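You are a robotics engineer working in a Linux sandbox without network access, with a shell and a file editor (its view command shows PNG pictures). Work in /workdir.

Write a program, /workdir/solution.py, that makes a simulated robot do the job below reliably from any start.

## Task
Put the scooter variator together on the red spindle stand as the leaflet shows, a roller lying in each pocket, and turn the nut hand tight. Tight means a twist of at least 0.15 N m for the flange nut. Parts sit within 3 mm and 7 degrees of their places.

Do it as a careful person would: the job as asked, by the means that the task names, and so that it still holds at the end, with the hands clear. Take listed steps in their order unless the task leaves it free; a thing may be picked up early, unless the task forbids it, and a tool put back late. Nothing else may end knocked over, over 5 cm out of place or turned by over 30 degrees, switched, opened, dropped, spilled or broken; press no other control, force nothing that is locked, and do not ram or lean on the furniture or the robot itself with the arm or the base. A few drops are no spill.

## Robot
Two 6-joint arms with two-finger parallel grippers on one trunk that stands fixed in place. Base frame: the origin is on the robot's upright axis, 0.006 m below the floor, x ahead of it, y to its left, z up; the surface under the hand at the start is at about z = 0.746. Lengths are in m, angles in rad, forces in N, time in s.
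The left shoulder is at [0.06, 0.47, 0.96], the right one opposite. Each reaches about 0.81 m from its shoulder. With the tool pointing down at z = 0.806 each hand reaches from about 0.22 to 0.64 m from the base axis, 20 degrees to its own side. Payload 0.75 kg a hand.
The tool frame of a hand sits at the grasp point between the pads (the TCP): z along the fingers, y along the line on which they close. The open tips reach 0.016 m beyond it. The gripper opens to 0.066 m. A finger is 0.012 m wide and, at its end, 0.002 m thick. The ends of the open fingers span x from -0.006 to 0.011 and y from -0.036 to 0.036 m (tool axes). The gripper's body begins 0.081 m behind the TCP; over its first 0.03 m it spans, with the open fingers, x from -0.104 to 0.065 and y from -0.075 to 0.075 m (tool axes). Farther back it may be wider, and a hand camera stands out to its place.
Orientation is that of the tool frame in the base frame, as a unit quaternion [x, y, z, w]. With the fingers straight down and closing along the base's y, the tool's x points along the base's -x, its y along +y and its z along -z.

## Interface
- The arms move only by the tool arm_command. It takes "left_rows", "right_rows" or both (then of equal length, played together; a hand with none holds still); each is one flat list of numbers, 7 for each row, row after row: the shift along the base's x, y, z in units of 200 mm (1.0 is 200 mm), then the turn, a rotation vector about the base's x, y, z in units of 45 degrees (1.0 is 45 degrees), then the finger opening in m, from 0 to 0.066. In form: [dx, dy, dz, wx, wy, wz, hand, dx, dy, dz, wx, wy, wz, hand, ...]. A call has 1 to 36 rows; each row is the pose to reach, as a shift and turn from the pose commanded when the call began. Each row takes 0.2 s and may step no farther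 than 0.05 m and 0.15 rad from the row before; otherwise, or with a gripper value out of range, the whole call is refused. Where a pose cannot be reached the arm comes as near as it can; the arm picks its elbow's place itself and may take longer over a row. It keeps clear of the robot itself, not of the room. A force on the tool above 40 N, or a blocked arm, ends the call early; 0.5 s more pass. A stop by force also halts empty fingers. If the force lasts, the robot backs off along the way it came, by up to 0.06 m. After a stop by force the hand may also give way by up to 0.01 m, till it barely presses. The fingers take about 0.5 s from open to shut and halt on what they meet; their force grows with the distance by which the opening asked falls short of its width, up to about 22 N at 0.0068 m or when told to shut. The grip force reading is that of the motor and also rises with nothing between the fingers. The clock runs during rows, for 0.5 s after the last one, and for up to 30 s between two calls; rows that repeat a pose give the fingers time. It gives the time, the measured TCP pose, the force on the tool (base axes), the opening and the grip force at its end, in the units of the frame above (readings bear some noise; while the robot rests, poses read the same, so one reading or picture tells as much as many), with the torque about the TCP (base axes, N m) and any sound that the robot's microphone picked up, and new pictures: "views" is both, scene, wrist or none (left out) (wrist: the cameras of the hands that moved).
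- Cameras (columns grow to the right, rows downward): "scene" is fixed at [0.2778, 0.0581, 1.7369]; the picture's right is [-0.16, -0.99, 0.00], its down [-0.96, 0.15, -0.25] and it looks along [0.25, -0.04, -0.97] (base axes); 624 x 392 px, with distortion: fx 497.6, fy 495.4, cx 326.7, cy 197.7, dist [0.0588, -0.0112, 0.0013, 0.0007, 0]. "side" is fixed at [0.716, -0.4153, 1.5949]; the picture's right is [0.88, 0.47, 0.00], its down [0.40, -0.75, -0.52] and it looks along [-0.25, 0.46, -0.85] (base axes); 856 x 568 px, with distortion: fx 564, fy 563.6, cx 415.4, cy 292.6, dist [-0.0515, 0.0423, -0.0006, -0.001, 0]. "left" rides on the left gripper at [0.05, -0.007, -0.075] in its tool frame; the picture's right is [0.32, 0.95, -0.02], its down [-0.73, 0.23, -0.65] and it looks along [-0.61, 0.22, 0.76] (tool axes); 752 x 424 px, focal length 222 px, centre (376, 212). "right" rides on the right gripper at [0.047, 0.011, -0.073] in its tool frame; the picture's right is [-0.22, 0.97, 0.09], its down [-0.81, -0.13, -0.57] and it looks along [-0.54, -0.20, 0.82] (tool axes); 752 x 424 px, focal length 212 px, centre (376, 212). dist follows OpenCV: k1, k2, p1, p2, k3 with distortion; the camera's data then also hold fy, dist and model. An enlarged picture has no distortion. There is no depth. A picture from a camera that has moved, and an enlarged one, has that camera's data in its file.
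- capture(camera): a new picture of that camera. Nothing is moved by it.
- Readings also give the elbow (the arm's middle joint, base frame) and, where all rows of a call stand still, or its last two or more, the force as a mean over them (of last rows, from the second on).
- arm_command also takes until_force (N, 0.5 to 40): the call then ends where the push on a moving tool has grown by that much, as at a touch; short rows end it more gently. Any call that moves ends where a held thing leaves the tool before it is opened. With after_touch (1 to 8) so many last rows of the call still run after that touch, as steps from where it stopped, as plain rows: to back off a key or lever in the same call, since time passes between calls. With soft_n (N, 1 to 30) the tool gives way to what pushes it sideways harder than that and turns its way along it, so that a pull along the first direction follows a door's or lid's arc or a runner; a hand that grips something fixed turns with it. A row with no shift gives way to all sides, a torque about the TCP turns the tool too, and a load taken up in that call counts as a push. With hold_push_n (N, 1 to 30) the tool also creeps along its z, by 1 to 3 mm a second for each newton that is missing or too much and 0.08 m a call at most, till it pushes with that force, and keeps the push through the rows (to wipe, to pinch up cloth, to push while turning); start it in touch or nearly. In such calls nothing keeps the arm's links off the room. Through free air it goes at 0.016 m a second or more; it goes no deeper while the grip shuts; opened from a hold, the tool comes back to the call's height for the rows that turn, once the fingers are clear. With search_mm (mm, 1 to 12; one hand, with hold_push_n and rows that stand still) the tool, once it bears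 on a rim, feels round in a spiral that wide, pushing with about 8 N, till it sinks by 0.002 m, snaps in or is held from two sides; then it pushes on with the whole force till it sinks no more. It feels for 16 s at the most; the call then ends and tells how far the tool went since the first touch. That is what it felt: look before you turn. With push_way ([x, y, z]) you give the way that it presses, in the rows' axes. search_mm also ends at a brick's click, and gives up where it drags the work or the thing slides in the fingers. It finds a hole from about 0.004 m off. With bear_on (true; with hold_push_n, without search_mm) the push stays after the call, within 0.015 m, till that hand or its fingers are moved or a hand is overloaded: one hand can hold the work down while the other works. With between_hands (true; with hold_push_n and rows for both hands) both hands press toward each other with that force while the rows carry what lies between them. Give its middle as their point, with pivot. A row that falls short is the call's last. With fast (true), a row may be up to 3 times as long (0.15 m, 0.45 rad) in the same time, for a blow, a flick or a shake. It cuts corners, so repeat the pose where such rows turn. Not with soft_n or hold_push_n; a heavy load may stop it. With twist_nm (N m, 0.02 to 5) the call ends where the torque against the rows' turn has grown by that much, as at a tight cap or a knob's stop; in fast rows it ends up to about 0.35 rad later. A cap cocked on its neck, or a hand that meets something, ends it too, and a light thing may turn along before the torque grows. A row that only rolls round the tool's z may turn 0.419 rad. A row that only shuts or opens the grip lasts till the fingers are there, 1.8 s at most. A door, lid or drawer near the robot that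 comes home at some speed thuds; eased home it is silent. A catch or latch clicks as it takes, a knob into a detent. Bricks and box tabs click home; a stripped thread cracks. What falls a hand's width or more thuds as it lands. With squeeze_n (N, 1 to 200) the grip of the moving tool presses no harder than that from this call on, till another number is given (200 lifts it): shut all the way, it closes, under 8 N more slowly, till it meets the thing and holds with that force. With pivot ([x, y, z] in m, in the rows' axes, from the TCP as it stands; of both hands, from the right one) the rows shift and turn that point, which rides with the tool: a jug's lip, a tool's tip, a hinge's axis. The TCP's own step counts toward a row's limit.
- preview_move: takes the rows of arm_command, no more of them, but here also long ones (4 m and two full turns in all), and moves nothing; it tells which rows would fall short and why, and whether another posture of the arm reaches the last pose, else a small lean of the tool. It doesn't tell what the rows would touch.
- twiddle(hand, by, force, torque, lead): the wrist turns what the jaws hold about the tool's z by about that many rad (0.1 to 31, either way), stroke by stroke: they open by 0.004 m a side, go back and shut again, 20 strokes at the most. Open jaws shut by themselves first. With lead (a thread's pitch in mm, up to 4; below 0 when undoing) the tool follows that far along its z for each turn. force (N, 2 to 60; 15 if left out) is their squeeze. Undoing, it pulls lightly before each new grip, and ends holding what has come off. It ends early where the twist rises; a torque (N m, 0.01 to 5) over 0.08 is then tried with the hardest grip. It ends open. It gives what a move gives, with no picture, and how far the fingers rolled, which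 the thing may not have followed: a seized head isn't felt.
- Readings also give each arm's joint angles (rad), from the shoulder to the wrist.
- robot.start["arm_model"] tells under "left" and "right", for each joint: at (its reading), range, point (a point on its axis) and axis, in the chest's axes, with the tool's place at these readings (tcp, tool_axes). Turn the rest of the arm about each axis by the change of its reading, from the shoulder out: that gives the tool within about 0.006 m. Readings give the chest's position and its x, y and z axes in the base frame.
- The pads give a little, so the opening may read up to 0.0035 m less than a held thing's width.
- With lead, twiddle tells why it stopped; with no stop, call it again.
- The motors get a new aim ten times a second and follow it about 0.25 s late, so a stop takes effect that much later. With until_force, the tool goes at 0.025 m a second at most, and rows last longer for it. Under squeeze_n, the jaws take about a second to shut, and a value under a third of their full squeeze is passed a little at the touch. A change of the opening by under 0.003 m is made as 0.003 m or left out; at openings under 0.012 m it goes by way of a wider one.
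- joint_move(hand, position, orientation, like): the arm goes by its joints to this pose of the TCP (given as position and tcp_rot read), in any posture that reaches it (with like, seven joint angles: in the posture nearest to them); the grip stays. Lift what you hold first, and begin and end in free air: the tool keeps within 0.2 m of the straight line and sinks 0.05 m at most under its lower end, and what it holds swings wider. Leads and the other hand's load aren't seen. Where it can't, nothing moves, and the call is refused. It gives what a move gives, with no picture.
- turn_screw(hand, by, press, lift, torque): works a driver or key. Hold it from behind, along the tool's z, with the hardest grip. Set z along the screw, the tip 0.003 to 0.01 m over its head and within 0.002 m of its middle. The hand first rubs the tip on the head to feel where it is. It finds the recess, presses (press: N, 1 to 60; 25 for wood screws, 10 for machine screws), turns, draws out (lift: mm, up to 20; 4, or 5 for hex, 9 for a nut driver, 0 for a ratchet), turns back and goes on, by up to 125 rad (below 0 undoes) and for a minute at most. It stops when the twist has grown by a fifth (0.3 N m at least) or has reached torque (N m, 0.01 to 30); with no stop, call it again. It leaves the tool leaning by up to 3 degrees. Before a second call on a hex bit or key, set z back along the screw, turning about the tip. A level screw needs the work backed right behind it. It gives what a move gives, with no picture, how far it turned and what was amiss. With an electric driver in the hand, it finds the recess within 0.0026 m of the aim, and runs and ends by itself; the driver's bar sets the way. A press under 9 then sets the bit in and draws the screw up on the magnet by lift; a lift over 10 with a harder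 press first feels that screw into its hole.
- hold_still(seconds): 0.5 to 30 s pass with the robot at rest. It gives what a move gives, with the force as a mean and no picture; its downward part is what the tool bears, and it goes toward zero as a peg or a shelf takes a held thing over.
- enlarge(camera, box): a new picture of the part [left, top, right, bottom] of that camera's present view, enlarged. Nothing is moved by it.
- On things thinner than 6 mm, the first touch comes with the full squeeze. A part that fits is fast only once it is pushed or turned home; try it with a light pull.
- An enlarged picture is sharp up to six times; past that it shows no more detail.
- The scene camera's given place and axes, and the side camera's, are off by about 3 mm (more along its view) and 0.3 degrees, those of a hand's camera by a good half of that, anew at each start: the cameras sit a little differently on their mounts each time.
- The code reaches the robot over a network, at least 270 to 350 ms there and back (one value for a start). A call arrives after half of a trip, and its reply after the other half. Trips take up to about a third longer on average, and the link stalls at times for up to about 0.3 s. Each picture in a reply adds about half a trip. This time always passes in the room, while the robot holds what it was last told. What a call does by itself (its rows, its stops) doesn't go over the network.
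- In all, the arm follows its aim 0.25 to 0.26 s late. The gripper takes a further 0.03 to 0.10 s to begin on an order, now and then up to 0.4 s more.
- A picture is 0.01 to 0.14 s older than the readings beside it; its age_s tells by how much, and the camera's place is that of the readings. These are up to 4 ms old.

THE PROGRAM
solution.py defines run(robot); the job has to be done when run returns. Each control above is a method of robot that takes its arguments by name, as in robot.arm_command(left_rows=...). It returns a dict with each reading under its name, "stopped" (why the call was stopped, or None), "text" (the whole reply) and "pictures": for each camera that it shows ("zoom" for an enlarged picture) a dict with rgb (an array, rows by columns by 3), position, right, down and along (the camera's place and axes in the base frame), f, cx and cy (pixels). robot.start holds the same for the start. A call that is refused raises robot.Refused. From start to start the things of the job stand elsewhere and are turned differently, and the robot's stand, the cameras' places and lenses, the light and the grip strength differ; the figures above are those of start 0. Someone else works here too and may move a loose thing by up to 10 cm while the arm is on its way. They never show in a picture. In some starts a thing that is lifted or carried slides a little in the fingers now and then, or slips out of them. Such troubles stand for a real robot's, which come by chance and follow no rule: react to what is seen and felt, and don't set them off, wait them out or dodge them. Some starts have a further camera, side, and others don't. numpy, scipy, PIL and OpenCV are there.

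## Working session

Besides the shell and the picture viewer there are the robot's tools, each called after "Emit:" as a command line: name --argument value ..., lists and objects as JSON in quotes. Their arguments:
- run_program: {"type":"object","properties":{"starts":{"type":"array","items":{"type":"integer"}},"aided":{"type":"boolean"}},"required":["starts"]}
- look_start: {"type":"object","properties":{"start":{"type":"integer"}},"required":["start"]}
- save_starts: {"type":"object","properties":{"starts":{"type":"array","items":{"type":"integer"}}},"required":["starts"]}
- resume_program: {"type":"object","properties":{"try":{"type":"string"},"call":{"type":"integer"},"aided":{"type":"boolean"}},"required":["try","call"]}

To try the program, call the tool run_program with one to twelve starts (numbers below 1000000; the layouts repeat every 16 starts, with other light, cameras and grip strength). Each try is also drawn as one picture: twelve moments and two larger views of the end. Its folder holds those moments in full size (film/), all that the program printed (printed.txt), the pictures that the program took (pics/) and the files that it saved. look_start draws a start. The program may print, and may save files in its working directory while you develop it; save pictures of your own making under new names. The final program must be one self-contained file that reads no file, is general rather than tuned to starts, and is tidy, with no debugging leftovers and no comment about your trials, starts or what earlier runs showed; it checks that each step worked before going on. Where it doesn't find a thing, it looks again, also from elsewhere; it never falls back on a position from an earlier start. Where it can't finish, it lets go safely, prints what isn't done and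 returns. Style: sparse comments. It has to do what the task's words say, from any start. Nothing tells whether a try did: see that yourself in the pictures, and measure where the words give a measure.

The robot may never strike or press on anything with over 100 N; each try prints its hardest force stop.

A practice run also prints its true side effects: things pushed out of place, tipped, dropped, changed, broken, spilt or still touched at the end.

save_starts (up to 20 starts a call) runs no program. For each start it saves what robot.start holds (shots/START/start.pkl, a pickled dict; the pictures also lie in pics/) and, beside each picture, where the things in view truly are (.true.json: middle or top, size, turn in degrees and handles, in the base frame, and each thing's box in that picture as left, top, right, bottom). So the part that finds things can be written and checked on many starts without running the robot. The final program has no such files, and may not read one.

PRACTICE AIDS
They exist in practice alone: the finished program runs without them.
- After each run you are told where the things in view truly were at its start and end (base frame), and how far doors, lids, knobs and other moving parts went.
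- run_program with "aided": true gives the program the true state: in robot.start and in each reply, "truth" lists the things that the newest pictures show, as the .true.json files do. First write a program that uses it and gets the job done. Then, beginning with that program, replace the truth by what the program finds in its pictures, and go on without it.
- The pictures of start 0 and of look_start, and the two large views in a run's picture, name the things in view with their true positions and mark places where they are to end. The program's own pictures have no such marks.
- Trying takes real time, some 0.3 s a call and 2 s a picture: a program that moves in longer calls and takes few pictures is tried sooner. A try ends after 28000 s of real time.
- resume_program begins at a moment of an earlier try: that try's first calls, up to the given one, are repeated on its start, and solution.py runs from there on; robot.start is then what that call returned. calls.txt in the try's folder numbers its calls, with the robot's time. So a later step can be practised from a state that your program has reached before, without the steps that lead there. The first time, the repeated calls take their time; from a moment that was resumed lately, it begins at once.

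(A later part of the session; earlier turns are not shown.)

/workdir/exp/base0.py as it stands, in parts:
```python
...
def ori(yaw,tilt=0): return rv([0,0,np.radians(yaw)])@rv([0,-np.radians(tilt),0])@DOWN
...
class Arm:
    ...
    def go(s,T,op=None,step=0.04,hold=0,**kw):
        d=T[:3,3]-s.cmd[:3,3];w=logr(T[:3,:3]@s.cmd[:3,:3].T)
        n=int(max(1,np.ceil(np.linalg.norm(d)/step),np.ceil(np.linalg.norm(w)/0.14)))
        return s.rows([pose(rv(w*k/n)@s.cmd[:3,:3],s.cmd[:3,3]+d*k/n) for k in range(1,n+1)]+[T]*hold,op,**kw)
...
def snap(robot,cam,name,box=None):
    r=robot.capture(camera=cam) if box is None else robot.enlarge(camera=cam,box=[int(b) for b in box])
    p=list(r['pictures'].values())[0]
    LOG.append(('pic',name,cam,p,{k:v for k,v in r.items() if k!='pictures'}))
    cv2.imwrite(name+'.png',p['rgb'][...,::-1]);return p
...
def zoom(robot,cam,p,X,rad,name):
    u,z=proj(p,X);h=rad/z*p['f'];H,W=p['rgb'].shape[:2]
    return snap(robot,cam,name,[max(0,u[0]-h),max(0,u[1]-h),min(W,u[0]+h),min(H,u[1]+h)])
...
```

```bash
cd /workdir; cat > exp/kin.py <<'E'
import numpy as np
from scipy.spatial.transform import Rotation as Rot
def rv(v): return Rot.from_rotvec(np.asarray(v,float)).as_matrix()
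def logr(R): return Rot.from_matrix(R).as_rotvec()
def pose(R,p):
    T=np.eye(4);T[:3,:3]=R;T[:3,3]=p;return T
class Kin:
    def __init__(s,start,n):
        m=start['arm_model'][n];k=[0,1,3,4,5,6]
        C=np.array(start['chest axes']).T;c=np.array(start['chest position'])
        s.at=np.array(m['at'])[k];s.P=np.array(m['point'])[k]@C.T+c;s.A=np.array(m['axis'])[k]@C.T
        s.A/=np.linalg.norm(s.A,axis=1)[:,None]
        s.T=pose(Rot.from_matrix(C@np.array(m['tool_axes']).T).as_matrix(),C@m['tcp']+c)
    def fk(s,q,jac=False):
        T=np.eye(4);ax=[];pt=[]
        for a,p,d in zip(s.A,s.P,q-s.at):
            ax.append(T[:3,:3]@a);pt.append(T[:3,:3]@p+T[:3,3])
            R=rv(a*d);T=T@pose(R,p-R@p)
        T=T@s.T
        if jac:
            ax=np.array(ax);return T,np.vstack([np.cross(ax,T[:3,3]-np.array(pt)).T,ax.T])
        return T
    def ik(s,T,q):
        q=np.array(q,float)
        for i in range(20):
            A,J=s.fk(q,True);e=np.r_[T[:3,3]-A[:3,3],logr(T[:3,:3]@A[:3,:3].T)]
            q+=np.linalg.solve(J.T@J+1e-6*np.eye(6),J.T@e)
            if np.abs(e).max()<1e-7:break
        return q
E
cat > exp/a1.py <<'E'
import pickle,numpy as np,sys
from kin import *
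np.set_printoptions(precision=1,suppress=True,linewidth=200)
st=pickle.load(open('shots/0/start.pkl','rb'));K=Kin(st,'left')
print((np.linalg.norm(np.diff(np.vstack([K.P,K.T[:3,3]]),axis=0),axis=1)*1e3))
L=pickle.load(open('runs/004_start0/log.pkl','rb'))
q0=None
for i,e in enumerate(L):
    if e[0]=='move' and e[1]=='left':
        r=e[3];q=np.array(r['left_joint angles'])[[0,1,3,4,5,6]]
        qc=K.ik(e[2],q);Tm=pose(Rot.from_quat(r['left_tcp_rot']).as_matrix(),r['left_position']);qm=K.ik(Tm,q)
        if q0 is None:q0=qc
        if i<52 and i%1==0 or i>80:print((qc-q0)*1e3,(qm-qc)*1e3,(K.fk(q)[:3,3]-Tm[:3,3])*1e3)
E
python3 exp/a1.py; python3 -c "
import cv2,numpy as np
d='runs/004_start0/'
r=lambda n:cv2.resize(cv2.imread(d+n+'.png'),(752,424))
cv2.imwrite('pics/a.png',np.vstack([np.hstack([r('f66'),r('f20')]),np.hstack([r('fz20'),r('fz0')]),np.hstack([r('stand'),r('hand')])]))"
```

```text
[ 48.  305.9 200.  100.  104.8  94.9]
[0. 0. 0. 0. 0. 0.] [ -4.4 -16.8  22.7  17.1   8.2  -5.9] [ 0.2 -0.2  0.3]
[-0.  0. -0.  0.  0. -0.] [ -4.7 -17.9  25.   18.    4.3  -6.5] [ 0.1 -0.  -0.1]
[-1.5  2.3 -4.3 -0.   2.  -1.5] [ -3.2 -16.   25.3  17.9   2.   -6.8] [-0.3  0.4 -0.5]
[-3.   4.6 -8.6 -0.   3.9 -3. ] [ -3.4 -16.7  27.3  18.8  -1.9  -9.9] [0.2 0.3 0.1]
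[ -4.5   7.  -12.9  -0.    5.9  -4.5] [ -3.8 -14.6  23.6  18.8  -0.2 -10.2] [ 0.3  0.4 -0.1]
[ -6.    9.3 -17.2  -0.    7.9  -6. ] [ -5.7 -14.9  25.1  19.7  -4.1 -12.4] [ 0.3  0.2 -0.2]
[ -7.5  11.7 -21.6  -0.    9.9  -7.5] [ -4.2 -13.3  22.6  19.7  -3.1 -10.8] [ 0.5 -0.   0.3]
[ -9.   14.1 -26.   -0.   11.9  -9. ] [ -4.3 -13.9  21.3  19.6  -1.2 -10.9] [-0.1 -0.7  0.6]
[-10.5  16.5 -30.4  -0.   13.9 -10.5] [ -4.  -10.9  18.8  18.7   0.9  -8.4] [-0.1 -0.1  0.8]
[-11.9  18.9 -34.9  -0.   16.  -11.9] [ -4.3 -12.5  19.7  18.7   1.7  -8.7] [ 0.  -0.2  0.3]
[-10.5  16.5 -30.4  -0.   13.9 -10.5] [ -5.9  -7.9  13.   18.7   3.8 -10.3] [-0.2  0.  -0. ]
[ -9.   14.1 -26.   -0.   11.9  -9. ] [ -7.4  -5.5   8.5  18.7   5.9 -11.8] [-0.2  0.  -0. ]
[ -7.5  11.7 -21.6  -0.    9.9  -7.5] [ -8.9  -3.1   4.1  18.7   7.9 -13.3] [ 0.  -0.3 -0.5]
[ -6.    9.3 -17.2  -0.    7.9  -6. ] [-10.3  -2.2   7.   18.7   4.1 -16.6] [-0.1 -0.1 -0.6]
[ -4.5   7.  -12.9  -0.    5.9  -4.5] [ -9.3   1.2   5.7  18.7   6.5 -13.9] [ 0.1  0.1 -0.6]
[-3.   4.6 -8.6 -0.   3.9 -3. ] [ -8.1   5.7   3.7  18.8   8.4 -11.8] [-0.1  0.2 -0.6]
[-1.5  2.3 -4.3 -0.   2.  -1.5] [-10.1   6.7   1.7  19.7   6.6 -14.1] [-0.3  0.3 -0.6]
[ 0. -0.  0. -0. -0.  0.] [ -8.9   8.3   4.8  17.    5.5 -12.3] [ 0.  -0.4 -0.3]
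[ 1.5 -2.3  4.2  0.  -1.9  1.5] [ -9.4  11.1   5.3  17.1   6.7 -12.9] [ 0.1  0.4 -0.6]
[ 3.  -4.6  8.5  0.  -3.9  3. ] [-10.7  14.    5.6  17.2   7.9 -14.2] [-0.5 -0.3 -0.5]
[ 4.5 -6.9 12.6  0.  -5.8  4.5] [-10.   16.    6.3  17.3   5.2 -13.6] [-0.4 -0.3 -0.4]
[ 6.1 -9.1 16.8  0.  -7.7  6.1] [-10.9  16.    4.6  18.2   8.7 -14.8] [ 0.3 -0.3  0.4]
[ 4.5 -6.9 12.6  0.  -5.8  4.5] [ -9.   12.7  11.4  17.3   3.5 -12.7] [-0.1  0.2 -0. ]
[ 3.  -4.6  8.5  0.  -3.9  3. ] [ -7.5  10.4  15.6  17.3   1.5 -11.2] [-0.1  0.2 -0. ]
[ 1.5 -2.3  4.2  0.  -1.9  1.5] [-6.   8.1 19.8 17.3 -0.4 -9.6] [-0.1  0.2 -0. ]
[-0. -0.  0.  0. -0. -0.] [ -4.5   5.7  23.9  17.3  -2.  -10.8] [-0.1  0.2 -0.1]
[-1.1 -3.   5.6 -0.  -2.5 -1.1] [-3.3  8.7 18.3 17.3  0.5 -9.6] [-0.1  0.2 -0.1]
[-2.3 -6.  11.1 -0.  -5.1 -2.3] [-3.5 11.8 12.3 17.2  3.5 -9.8] [ 0.1  0.4 -0.2]
[-3.5 -9.  16.6 -0.  -7.6 -3.5] [ -4.2  14.2   9.   17.2   4.4 -10.5] [0.4 0.3 0.1]
[ -4.6 -12.   22.1  -0.  -10.1  -4.6] [ -3.5  17.    5.7  18.1   6.8 -10.1] [0.4 0.1 0.8]
[ -5.8 -15.   27.5  -0.  -12.5  -5.8] [ -4.1  15.1   9.4  18.1   4.8 -10.8] [-0.6 -0.1 -0.6]
[ -6.9 -17.9  32.9  -0.  -15.   -6.9] [ -3.6  15.9   6.3  17.1   5.5 -10. ] [-0.  -0.  -0.1]
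[ -8.1 -20.8  38.3  -0.  -17.4  -8.1] [-3.1 18.5  2.3 18.1  8.7 -9.8] [-0.1 -0.2  0.3]
[ -9.3 -23.8  43.6  -0.  -19.9  -9.3] [ -5.4  18.8   1.8  18.    8.9 -12.1] [-0.3 -0.4  0.2]
[ -8.1 -20.8  38.3  -0.  -17.4  -8.1] [ -6.   13.9   8.9  17.1   4.9 -12.4] [-0.2 -0.3 -0.3]
[ -6.9 -17.9  32.9  -0.  -15.   -6.9] [ -7.4  11.   14.3  17.    2.4 -13.8] [-0.3 -0.4 -0.3]
[ -5.8 -15.   27.5  -0.  -12.5  -5.8] [ -8.6   7.5  20.7  17.1  -0.5 -15. ] [-0.4 -0.2 -0.3]
[ -4.6 -12.   22.1  -0.  -10.1  -4.6] [ -9.7   4.5  26.1  17.   -3.  -16.1] [-0.4 -0.2 -0.3]
[-3.5 -9.  16.6 -0.  -7.6 -3.5] [-11.7   0.6  22.4  19.8  -3.3 -16.2] [-0.2 -0.3 -0.3]
[-2.3 -6.  11.1 -0.  -5.1 -2.3] [-11.   -1.5  23.1  19.8  -2.  -15.5] [-0.3 -0.3 -0.4]
[-1.1 -3.   5.6 -0.  -2.5 -1.1] [ -9.9  -3.3  21.8  18.9  -0.7 -14. ] [-0.2  0.3 -0.6]
[-0. -0.  0.  0. -0. -0.] [-10.7  -7.   26.7  18.   -3.7 -14.5] [ 0.2 -0.1 -0.2]
[ 1.1  3.  -5.6  0.   2.6  1.1] [ -9.9  -9.9  26.1  17.9  -4.7 -13.6] [ 0.1 -0.1  0.1]
[  2.3   6.1 -11.2   0.    5.1   2.3] [ -9.5 -13.4  29.4  17.9  -4.5 -13.2] [-0.1 -0.3 -0.3]
[  3.4   9.2 -16.9   0.    7.7   3.4] [-10.7 -16.5  26.7  17.8  -3.2 -14.2] [ 0.  -0.4 -0.1]
[  4.6  12.3 -22.6   0.   10.4   4.6] [-10.1 -16.3  26.9  17.8  -3.7 -13.6] [-0.  -0.6 -0. ]
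[  3.4   9.2 -16.9   0.    7.7   3.4] [ -9.  -13.2  21.2  17.8  -1.1 -12.4] [-0.  -0.6 -0. ]
[  2.3   6.1 -11.2   0.    5.1   2.3] [ -7.8 -10.1  15.5  17.8   1.5 -11.3] [-0.  -0.6 -0. ]
[ 1.1  3.  -5.6  0.   2.6  1.1] [ -6.7  -7.    9.9  17.8   4.  -10.2] [-0.  -0.6 -0. ]
[-0.  0. -0. -0.  0. -0.] [-5.5 -4.   4.3 17.8  6.6 -9. ] [-0.  -0.6 -0. ]
[ 0.  -1.2 -1.3  0.   2.5  0. ] [-5.3 -1.2  8.4 17.9  4.3 -8.9] [-0.2 -0.2  0.1]
[-0.  0. -0.  0.  0. -0.] [ -6.2  -2.8   9.9  21.7   7.  -13.5] [-0.8 -0.9  0.2]
[-0.  0. -0. -0.  0. -0.] [ -6.2  -2.8   9.9  21.7   7.  -13.5] [-0.8 -0.9  0.2]
[-156.6  121.  -156.4    3.5 -523.1  -53.8] [ -5.5 -12.5  23.9  24.8  15.6 -22.2] [ 0.2  0.1 -0. ]
```

View /workdir/pics/a.png

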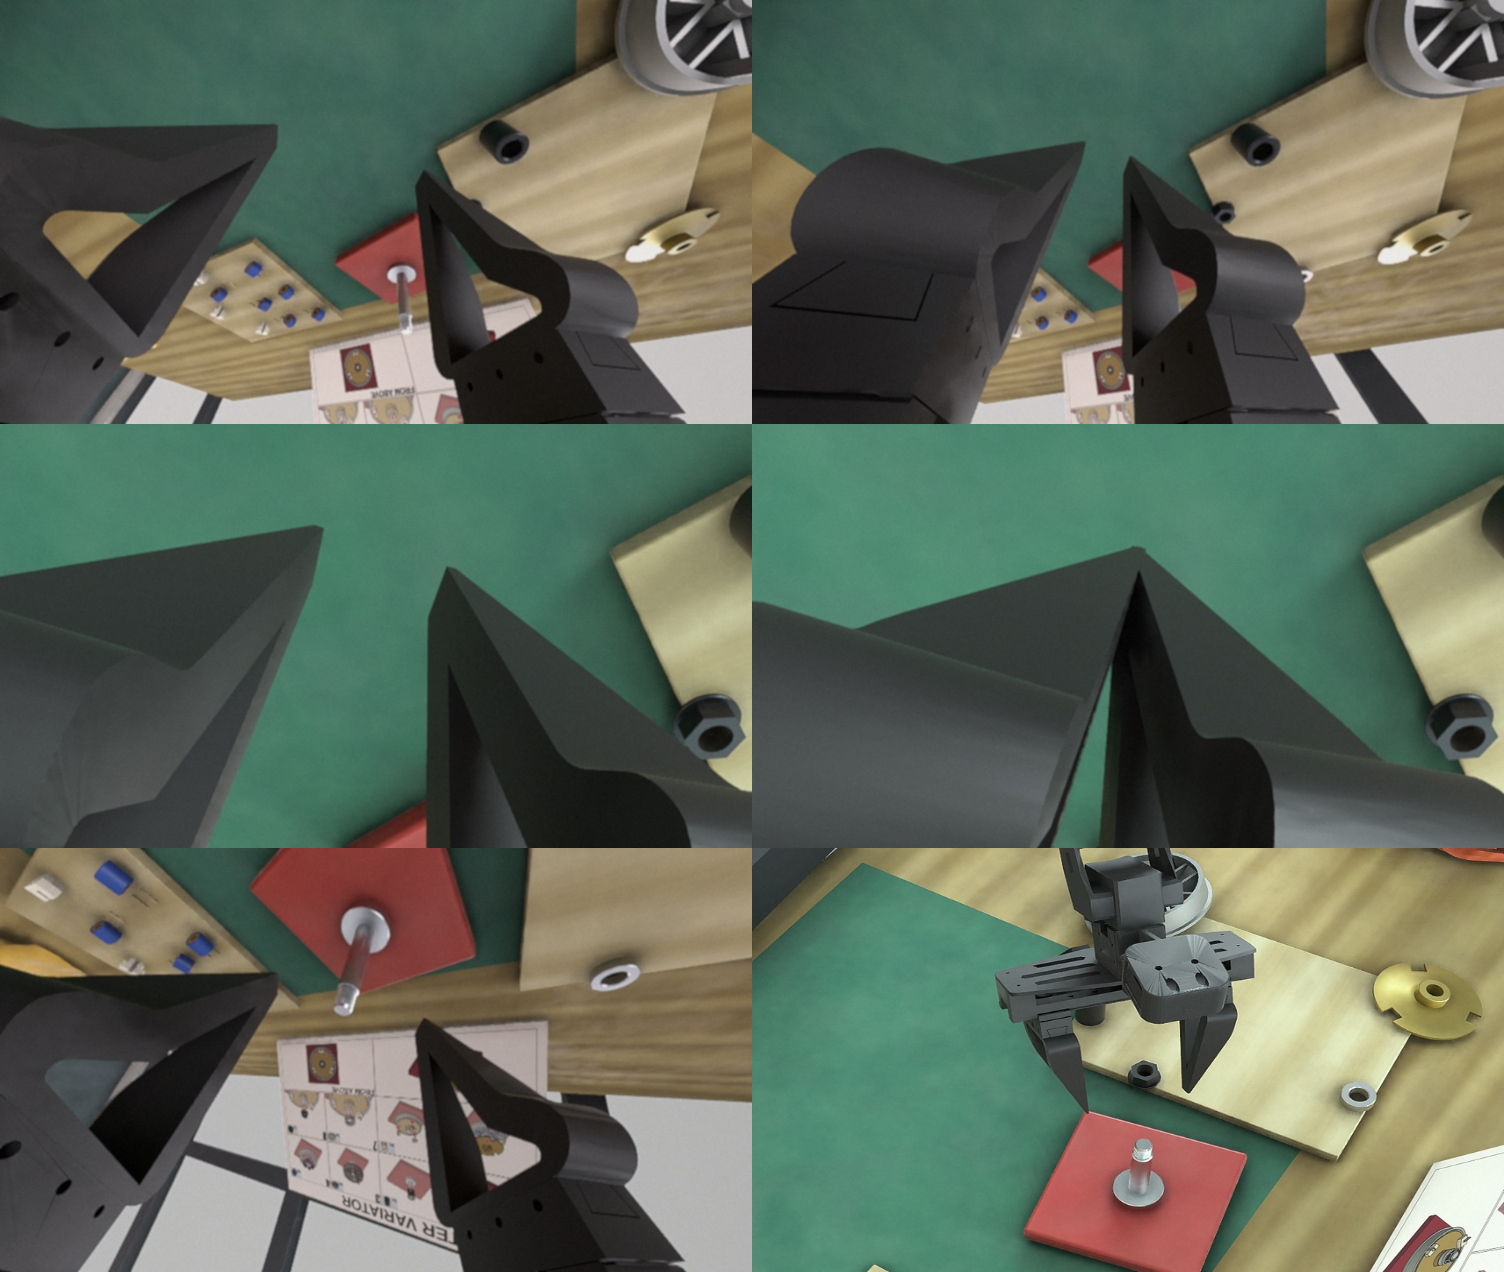

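```bash
cd /workdir; cat exp/base0.py - > solution.py <<'E'
def main(robot):
    t0=time.time()
    L=Arm(robot,'left');R=Arm(robot,'right')
    tr=robot.start['truth']
    R.go(pose(ori(60),[0.18,-0.22,1.0]));L.go(pose(ori(-60),[0.18,0.22,1.0]))
    seen={}
    for t in tr:
        n=t['name'].split()[-1];seen[n]=seen.get(n,0)+1
        if n=='board' or (seen[n]>1 and n!='piece'):continue
        for cam in ('scene','side'):
            zoom(robot,cam,robot.start['pictures'][cam],t['centre'],max(0.04,max(t['size'])*0.7),f'{n}{seen[n]}_{cam}')
    seen={}
    for t in tr:
        n=t['name'].split()[-1];seen[n]=seen.get(n,0)+1
        if n=='board' or (seen[n]>1 and n!='piece'):continue
        c=np.array(t['centre']);A=R if n in('roller','piece') else L
        sh=np.array([0.06,0.47 if A is L else -0.47]);d=c[:2]-sh;az=np.degrees(np.arctan2(d[1],d[0]));r=np.linalg.norm(d);u=np.r_[d/r,0]
        for k,(back,up) in enumerate(((0.0,0.06),(0.05,0.045))):
            P=c-u*back;P[2]=t['foot_top_z'][1]+up
            tilt=np.degrees(np.arcsin(max(0,r-back-0.585)/0.2))
            if k: tilt=max(tilt,30)
            Q=P.copy();Q[2]=0.92
            A.go(pose(ori(az,tilt),Q));A.go(pose(ori(az,tilt),P),hold=2)
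            p=snap(robot,A.n,f'{n}{seen[n]}_f{k}')
            zoom(robot,A.n,p,c,max(0.03,max(t['size'])*0.65),f'{n}{seen[n]}_w{k}')
            A.go(pose(ori(az,tilt),Q))
        if n in('stand','sheave','plate'):L.go(pose(ori(-20),[0.35,0.3,0.95]))
    print('real',time.time()-t0)
E
```

```text
(no output)
```

Emit:
run_program --starts '[12,8]' --aided true

```text
start 12: the program ran to its end; ended at 145 s after 125 calls; force stops 0; side effects: none; picture: runs/005_start12/film.png
truly, at the start (base frame, m): spindle stand middle [0.504, 0.0, 0.777], turned -83.0 degrees; drive boss middle [0.427, 0.17, 0.758], turned -68.0 degrees; sliding sheave middle [0.498, 0.282, 0.763], turned -36.0 degrees; blue roller middle [0.448, -0.161, 0.75], turned 74.0 degrees; blue roller middle [0.459, -0.237, 0.75], turned 69.0 degrees; blue roller middle [0.499, -0.209, 0.75], turned 71.0 degrees; blue roller middle [0.508, -0.251, 0.75], turned 87.0 degrees; blue roller middle [0.562, -0.212, 0.75], turned 84.0 degrees; blue roller middle [0.547, -0.259, 0.75], turned -97.0 degrees; ramp plate middle [0.667, 0.283, 0.748], turned -87.0 degrees; slide piece middle [0.461, -0.326, 0.749], turned -42.0 degrees; slide piece middle [0.422, -0.331, 0.749], turned -111.0 degrees; slide piece middle [0.587, -0.242, 0.749], turned -179.0 degrees; spacer middle [0.454, 0.218, 0.745], turned -68.0 degrees; flange nut middle [0.55, 0.134, 0.746], turned 90.0 degrees; sheave board middle [0.545, 0.219, 0.736], turned -94.0 degrees
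truly, at the end (base frame, m): spindle stand middle [0.504, 0.0, 0.777], turned -83.0 degrees; drive boss middle [0.427, 0.17, 0.758], turned -68.0 degrees; sliding sheave middle [0.498, 0.282, 0.763], turned -36.0 degrees; blue roller middle [0.448, -0.161, 0.75], turned 74.0 degrees; blue roller middle [0.459, -0.237, 0.75], turned 69.0 degrees; blue roller middle [0.499, -0.209, 0.75], turned 71.0 degrees; blue roller middle [0.508, -0.251, 0.75], turned 87.0 degrees; blue roller middle [0.562, -0.212, 0.75], turned 84.0 degrees; blue roller middle [0.547, -0.259, 0.75], turned -97.0 degrees; ramp plate middle [0.667, 0.283, 0.748], turned -87.0 degrees; slide piece middle [0.461, -0.326, 0.749], turned -42.0 degrees; slide piece middle [0.422, -0.331, 0.749], turned -111.0 degrees; slide piece middle [0.587, -0.242, 0.749], turned -179.0 degrees; spacer middle [0.454, 0.218, 0.745], turned -68.0 degrees; flange nut middle [0.55, 0.134, 0.746], turned 90.0 degrees; sheave board middle [0.545, 0.219, 0.736], turned -94.0 degrees
real 102.59573602676392

start 8: the program ran to its end; ended at 148 s after 125 calls; force stops 0; side effects: none; picture: runs/005_start8/film.png
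truly, at the start (base frame, m): spindle stand middle [0.501, 0.046, 0.782], turned 2.0 degrees; drive boss middle [0.482, 0.164, 0.762], turned -121.0 degrees; sliding sheave middle [0.443, 0.29, 0.768], turned 100.0 degrees; blue roller middle [0.432, -0.111, 0.754], turned -106.0 degrees; blue roller middle [0.43, -0.157, 0.754], turned 105.0 degrees; blue roller middle [0.481, -0.114, 0.754], turned 73.0 degrees; blue roller middle [0.442, -0.188, 0.754], turned 73.0 degrees; blue roller middle [0.512, -0.126, 0.755], turned 86.0 degrees; blue roller middle [0.52, -0.169, 0.754], turned 88.0 degrees; ramp plate middle [0.611, 0.345, 0.752], turned -97.0 degrees; slide piece middle [0.472, -0.263, 0.753], turned -143.0 degrees; slide piece middle [0.421, -0.24, 0.753], turned -164.0 degrees; slide piece middle [0.525, -0.23, 0.753], turned 19.0 degrees; spacer middle [0.549, 0.244, 0.749], turned -123.0 degrees; flange nut middle [0.547, 0.204, 0.75], turned -80.0 degrees; roller board middle [0.46, -0.189, 0.741], turned -94.0 degrees
truly, at the end (base frame, m): spindle stand middle [0.501, 0.046, 0.782], turned 2.0 degrees; drive boss middle [0.482, 0.164, 0.762], turned -121.0 degrees; sliding sheave middle [0.443, 0.29, 0.768], turned 100.0 degrees; blue roller middle [0.432, -0.111, 0.754], turned -106.0 degrees; blue roller middle [0.43, -0.157, 0.754], turned 105.0 degrees; blue roller middle [0.481, -0.114, 0.754], turned 73.0 degrees; blue roller middle [0.442, -0.188, 0.754], turned 73.0 degrees; blue roller middle [0.512, -0.126, 0.755], turned 86.0 degrees; blue roller middle [0.52, -0.169, 0.754], turned 88.0 degrees; ramp plate middle [0.611, 0.345, 0.752], turned -97.0 degrees; slide piece middle [0.472, -0.263, 0.753], turned -143.0 degrees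; slide piece middle [0.421, -0.24, 0.753], turned -164.0 degrees; slide piece middle [0.525, -0.23, 0.753], turned 19.0 degrees; spacer middle [0.549, 0.244, 0.749], turned -123.0 degrees; flange nut middle [0.547, 0.204, 0.75], turned -80.0 degrees; sheave board middle [0.531, 0.245, 0.74], turned -79.0 degrees
real 103.37070512771606
```

```bash
cd /workdir; ls runs; cat > mont.py <<'E'
import cv2,numpy as np,sys
def mont(ims,cols,w,out='pics/a.png',h=None):
    h=h or int(w*424/752);o=[]
    for im in ims:
        if isinstance(im,str):im=cv2.imread(im)
        k=min(w/im.shape[1],h/im.shape[0]);im=cv2.resize(im,None,fx=k,fy=k,interpolation=cv2.INTER_AREA if k<1 else cv2.INTER_CUBIC)
        c=np.zeros((h,w,3),np.uint8);c[:im.shape[0],:im.shape[1]]=im[:h,:w];o.append(c)
    while len(o)%cols:o.append(np.zeros_like(o[0]))
    cv2.imwrite(out,np.vstack([np.hstack(o[i:i+cols]) for i in range(0,len(o),cols)]))
if __name__=='__main__':mont(sys.argv[3:],int(sys.argv[1]),int(sys.argv[2]))
E
d=$(ls -d runs/*start12|tail -1); python3 mont.py 2 752 $d/stand1_{w0,w1,side}.png $d/sheave1_{w0,w1,side,scene}.png $d/plate1_w0.png
```

```text
002_start0
004_start0
005_start12
005_start8
```

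View /workdir/pics/a.png

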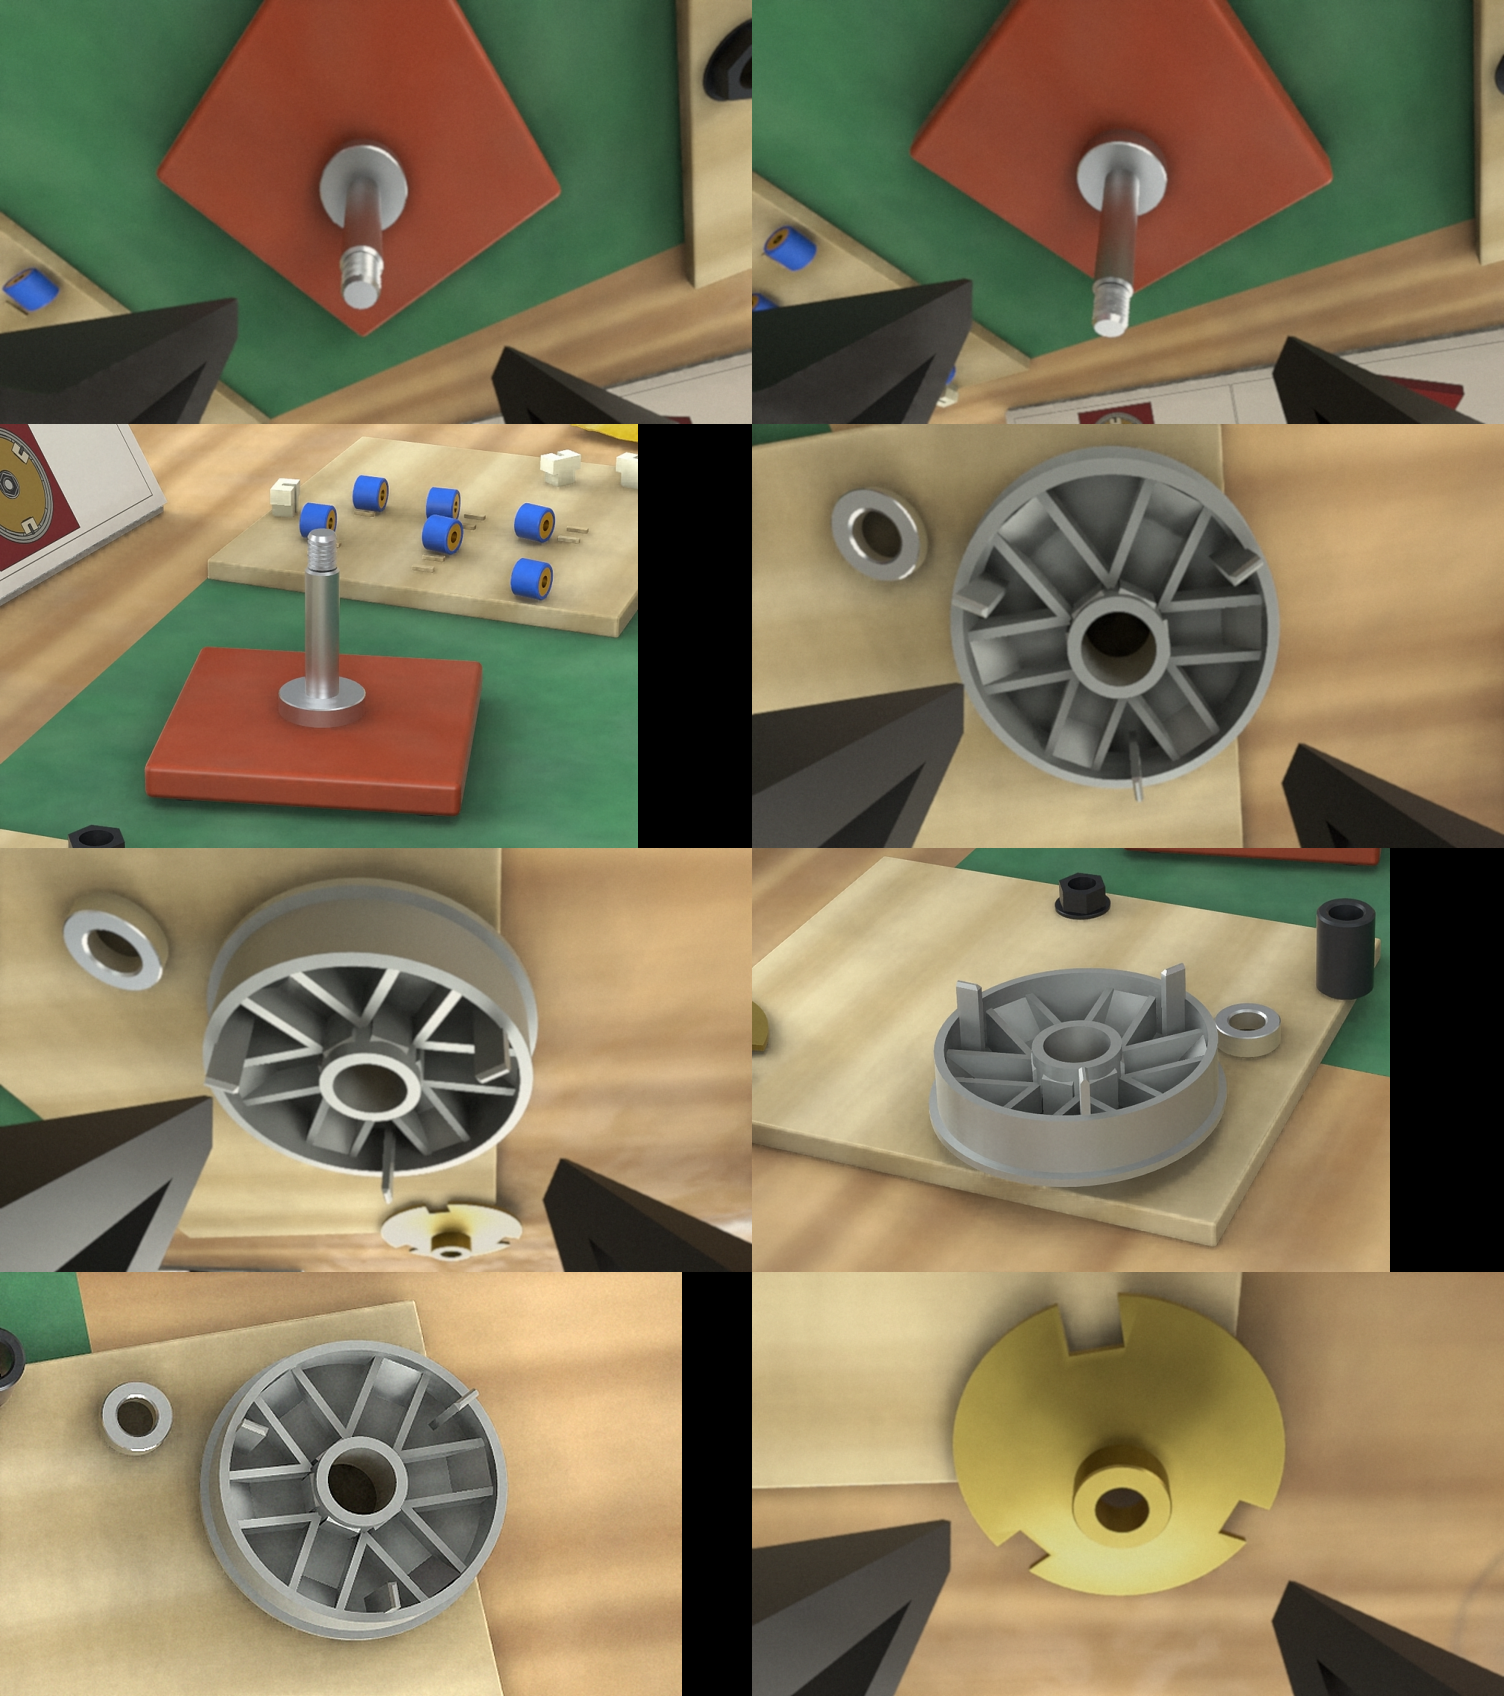

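```bash
cd /workdir; python3 -c "
from mont import *
ims=[]
for s,ns in ((12,['piece1_w0','piece1_w1','piece1_side','piece2_w0','piece2_w1','piece2_side','piece3_w1','piece3_side']),(8,['piece1_w1','piece2_w1','piece3_w1','piece3_side','piece3_scene','roller1_w0','roller1_w1','boss1_w1','nut1_w0','nut1_w1','spacer1_w0','spacer1_w1'])):
    for n in ns:
        im=cv2.imread(f'runs/005_start{s}/{n}.png');H,W=im.shape[:2];r=90 if 'side' in n or 'scene' in n else 170
        ims.append(im[H//2-r:H//2+r,W//2-r:W//2+r])
mont(ims,5,300,h=300)
"
```

```text
(no output)
```

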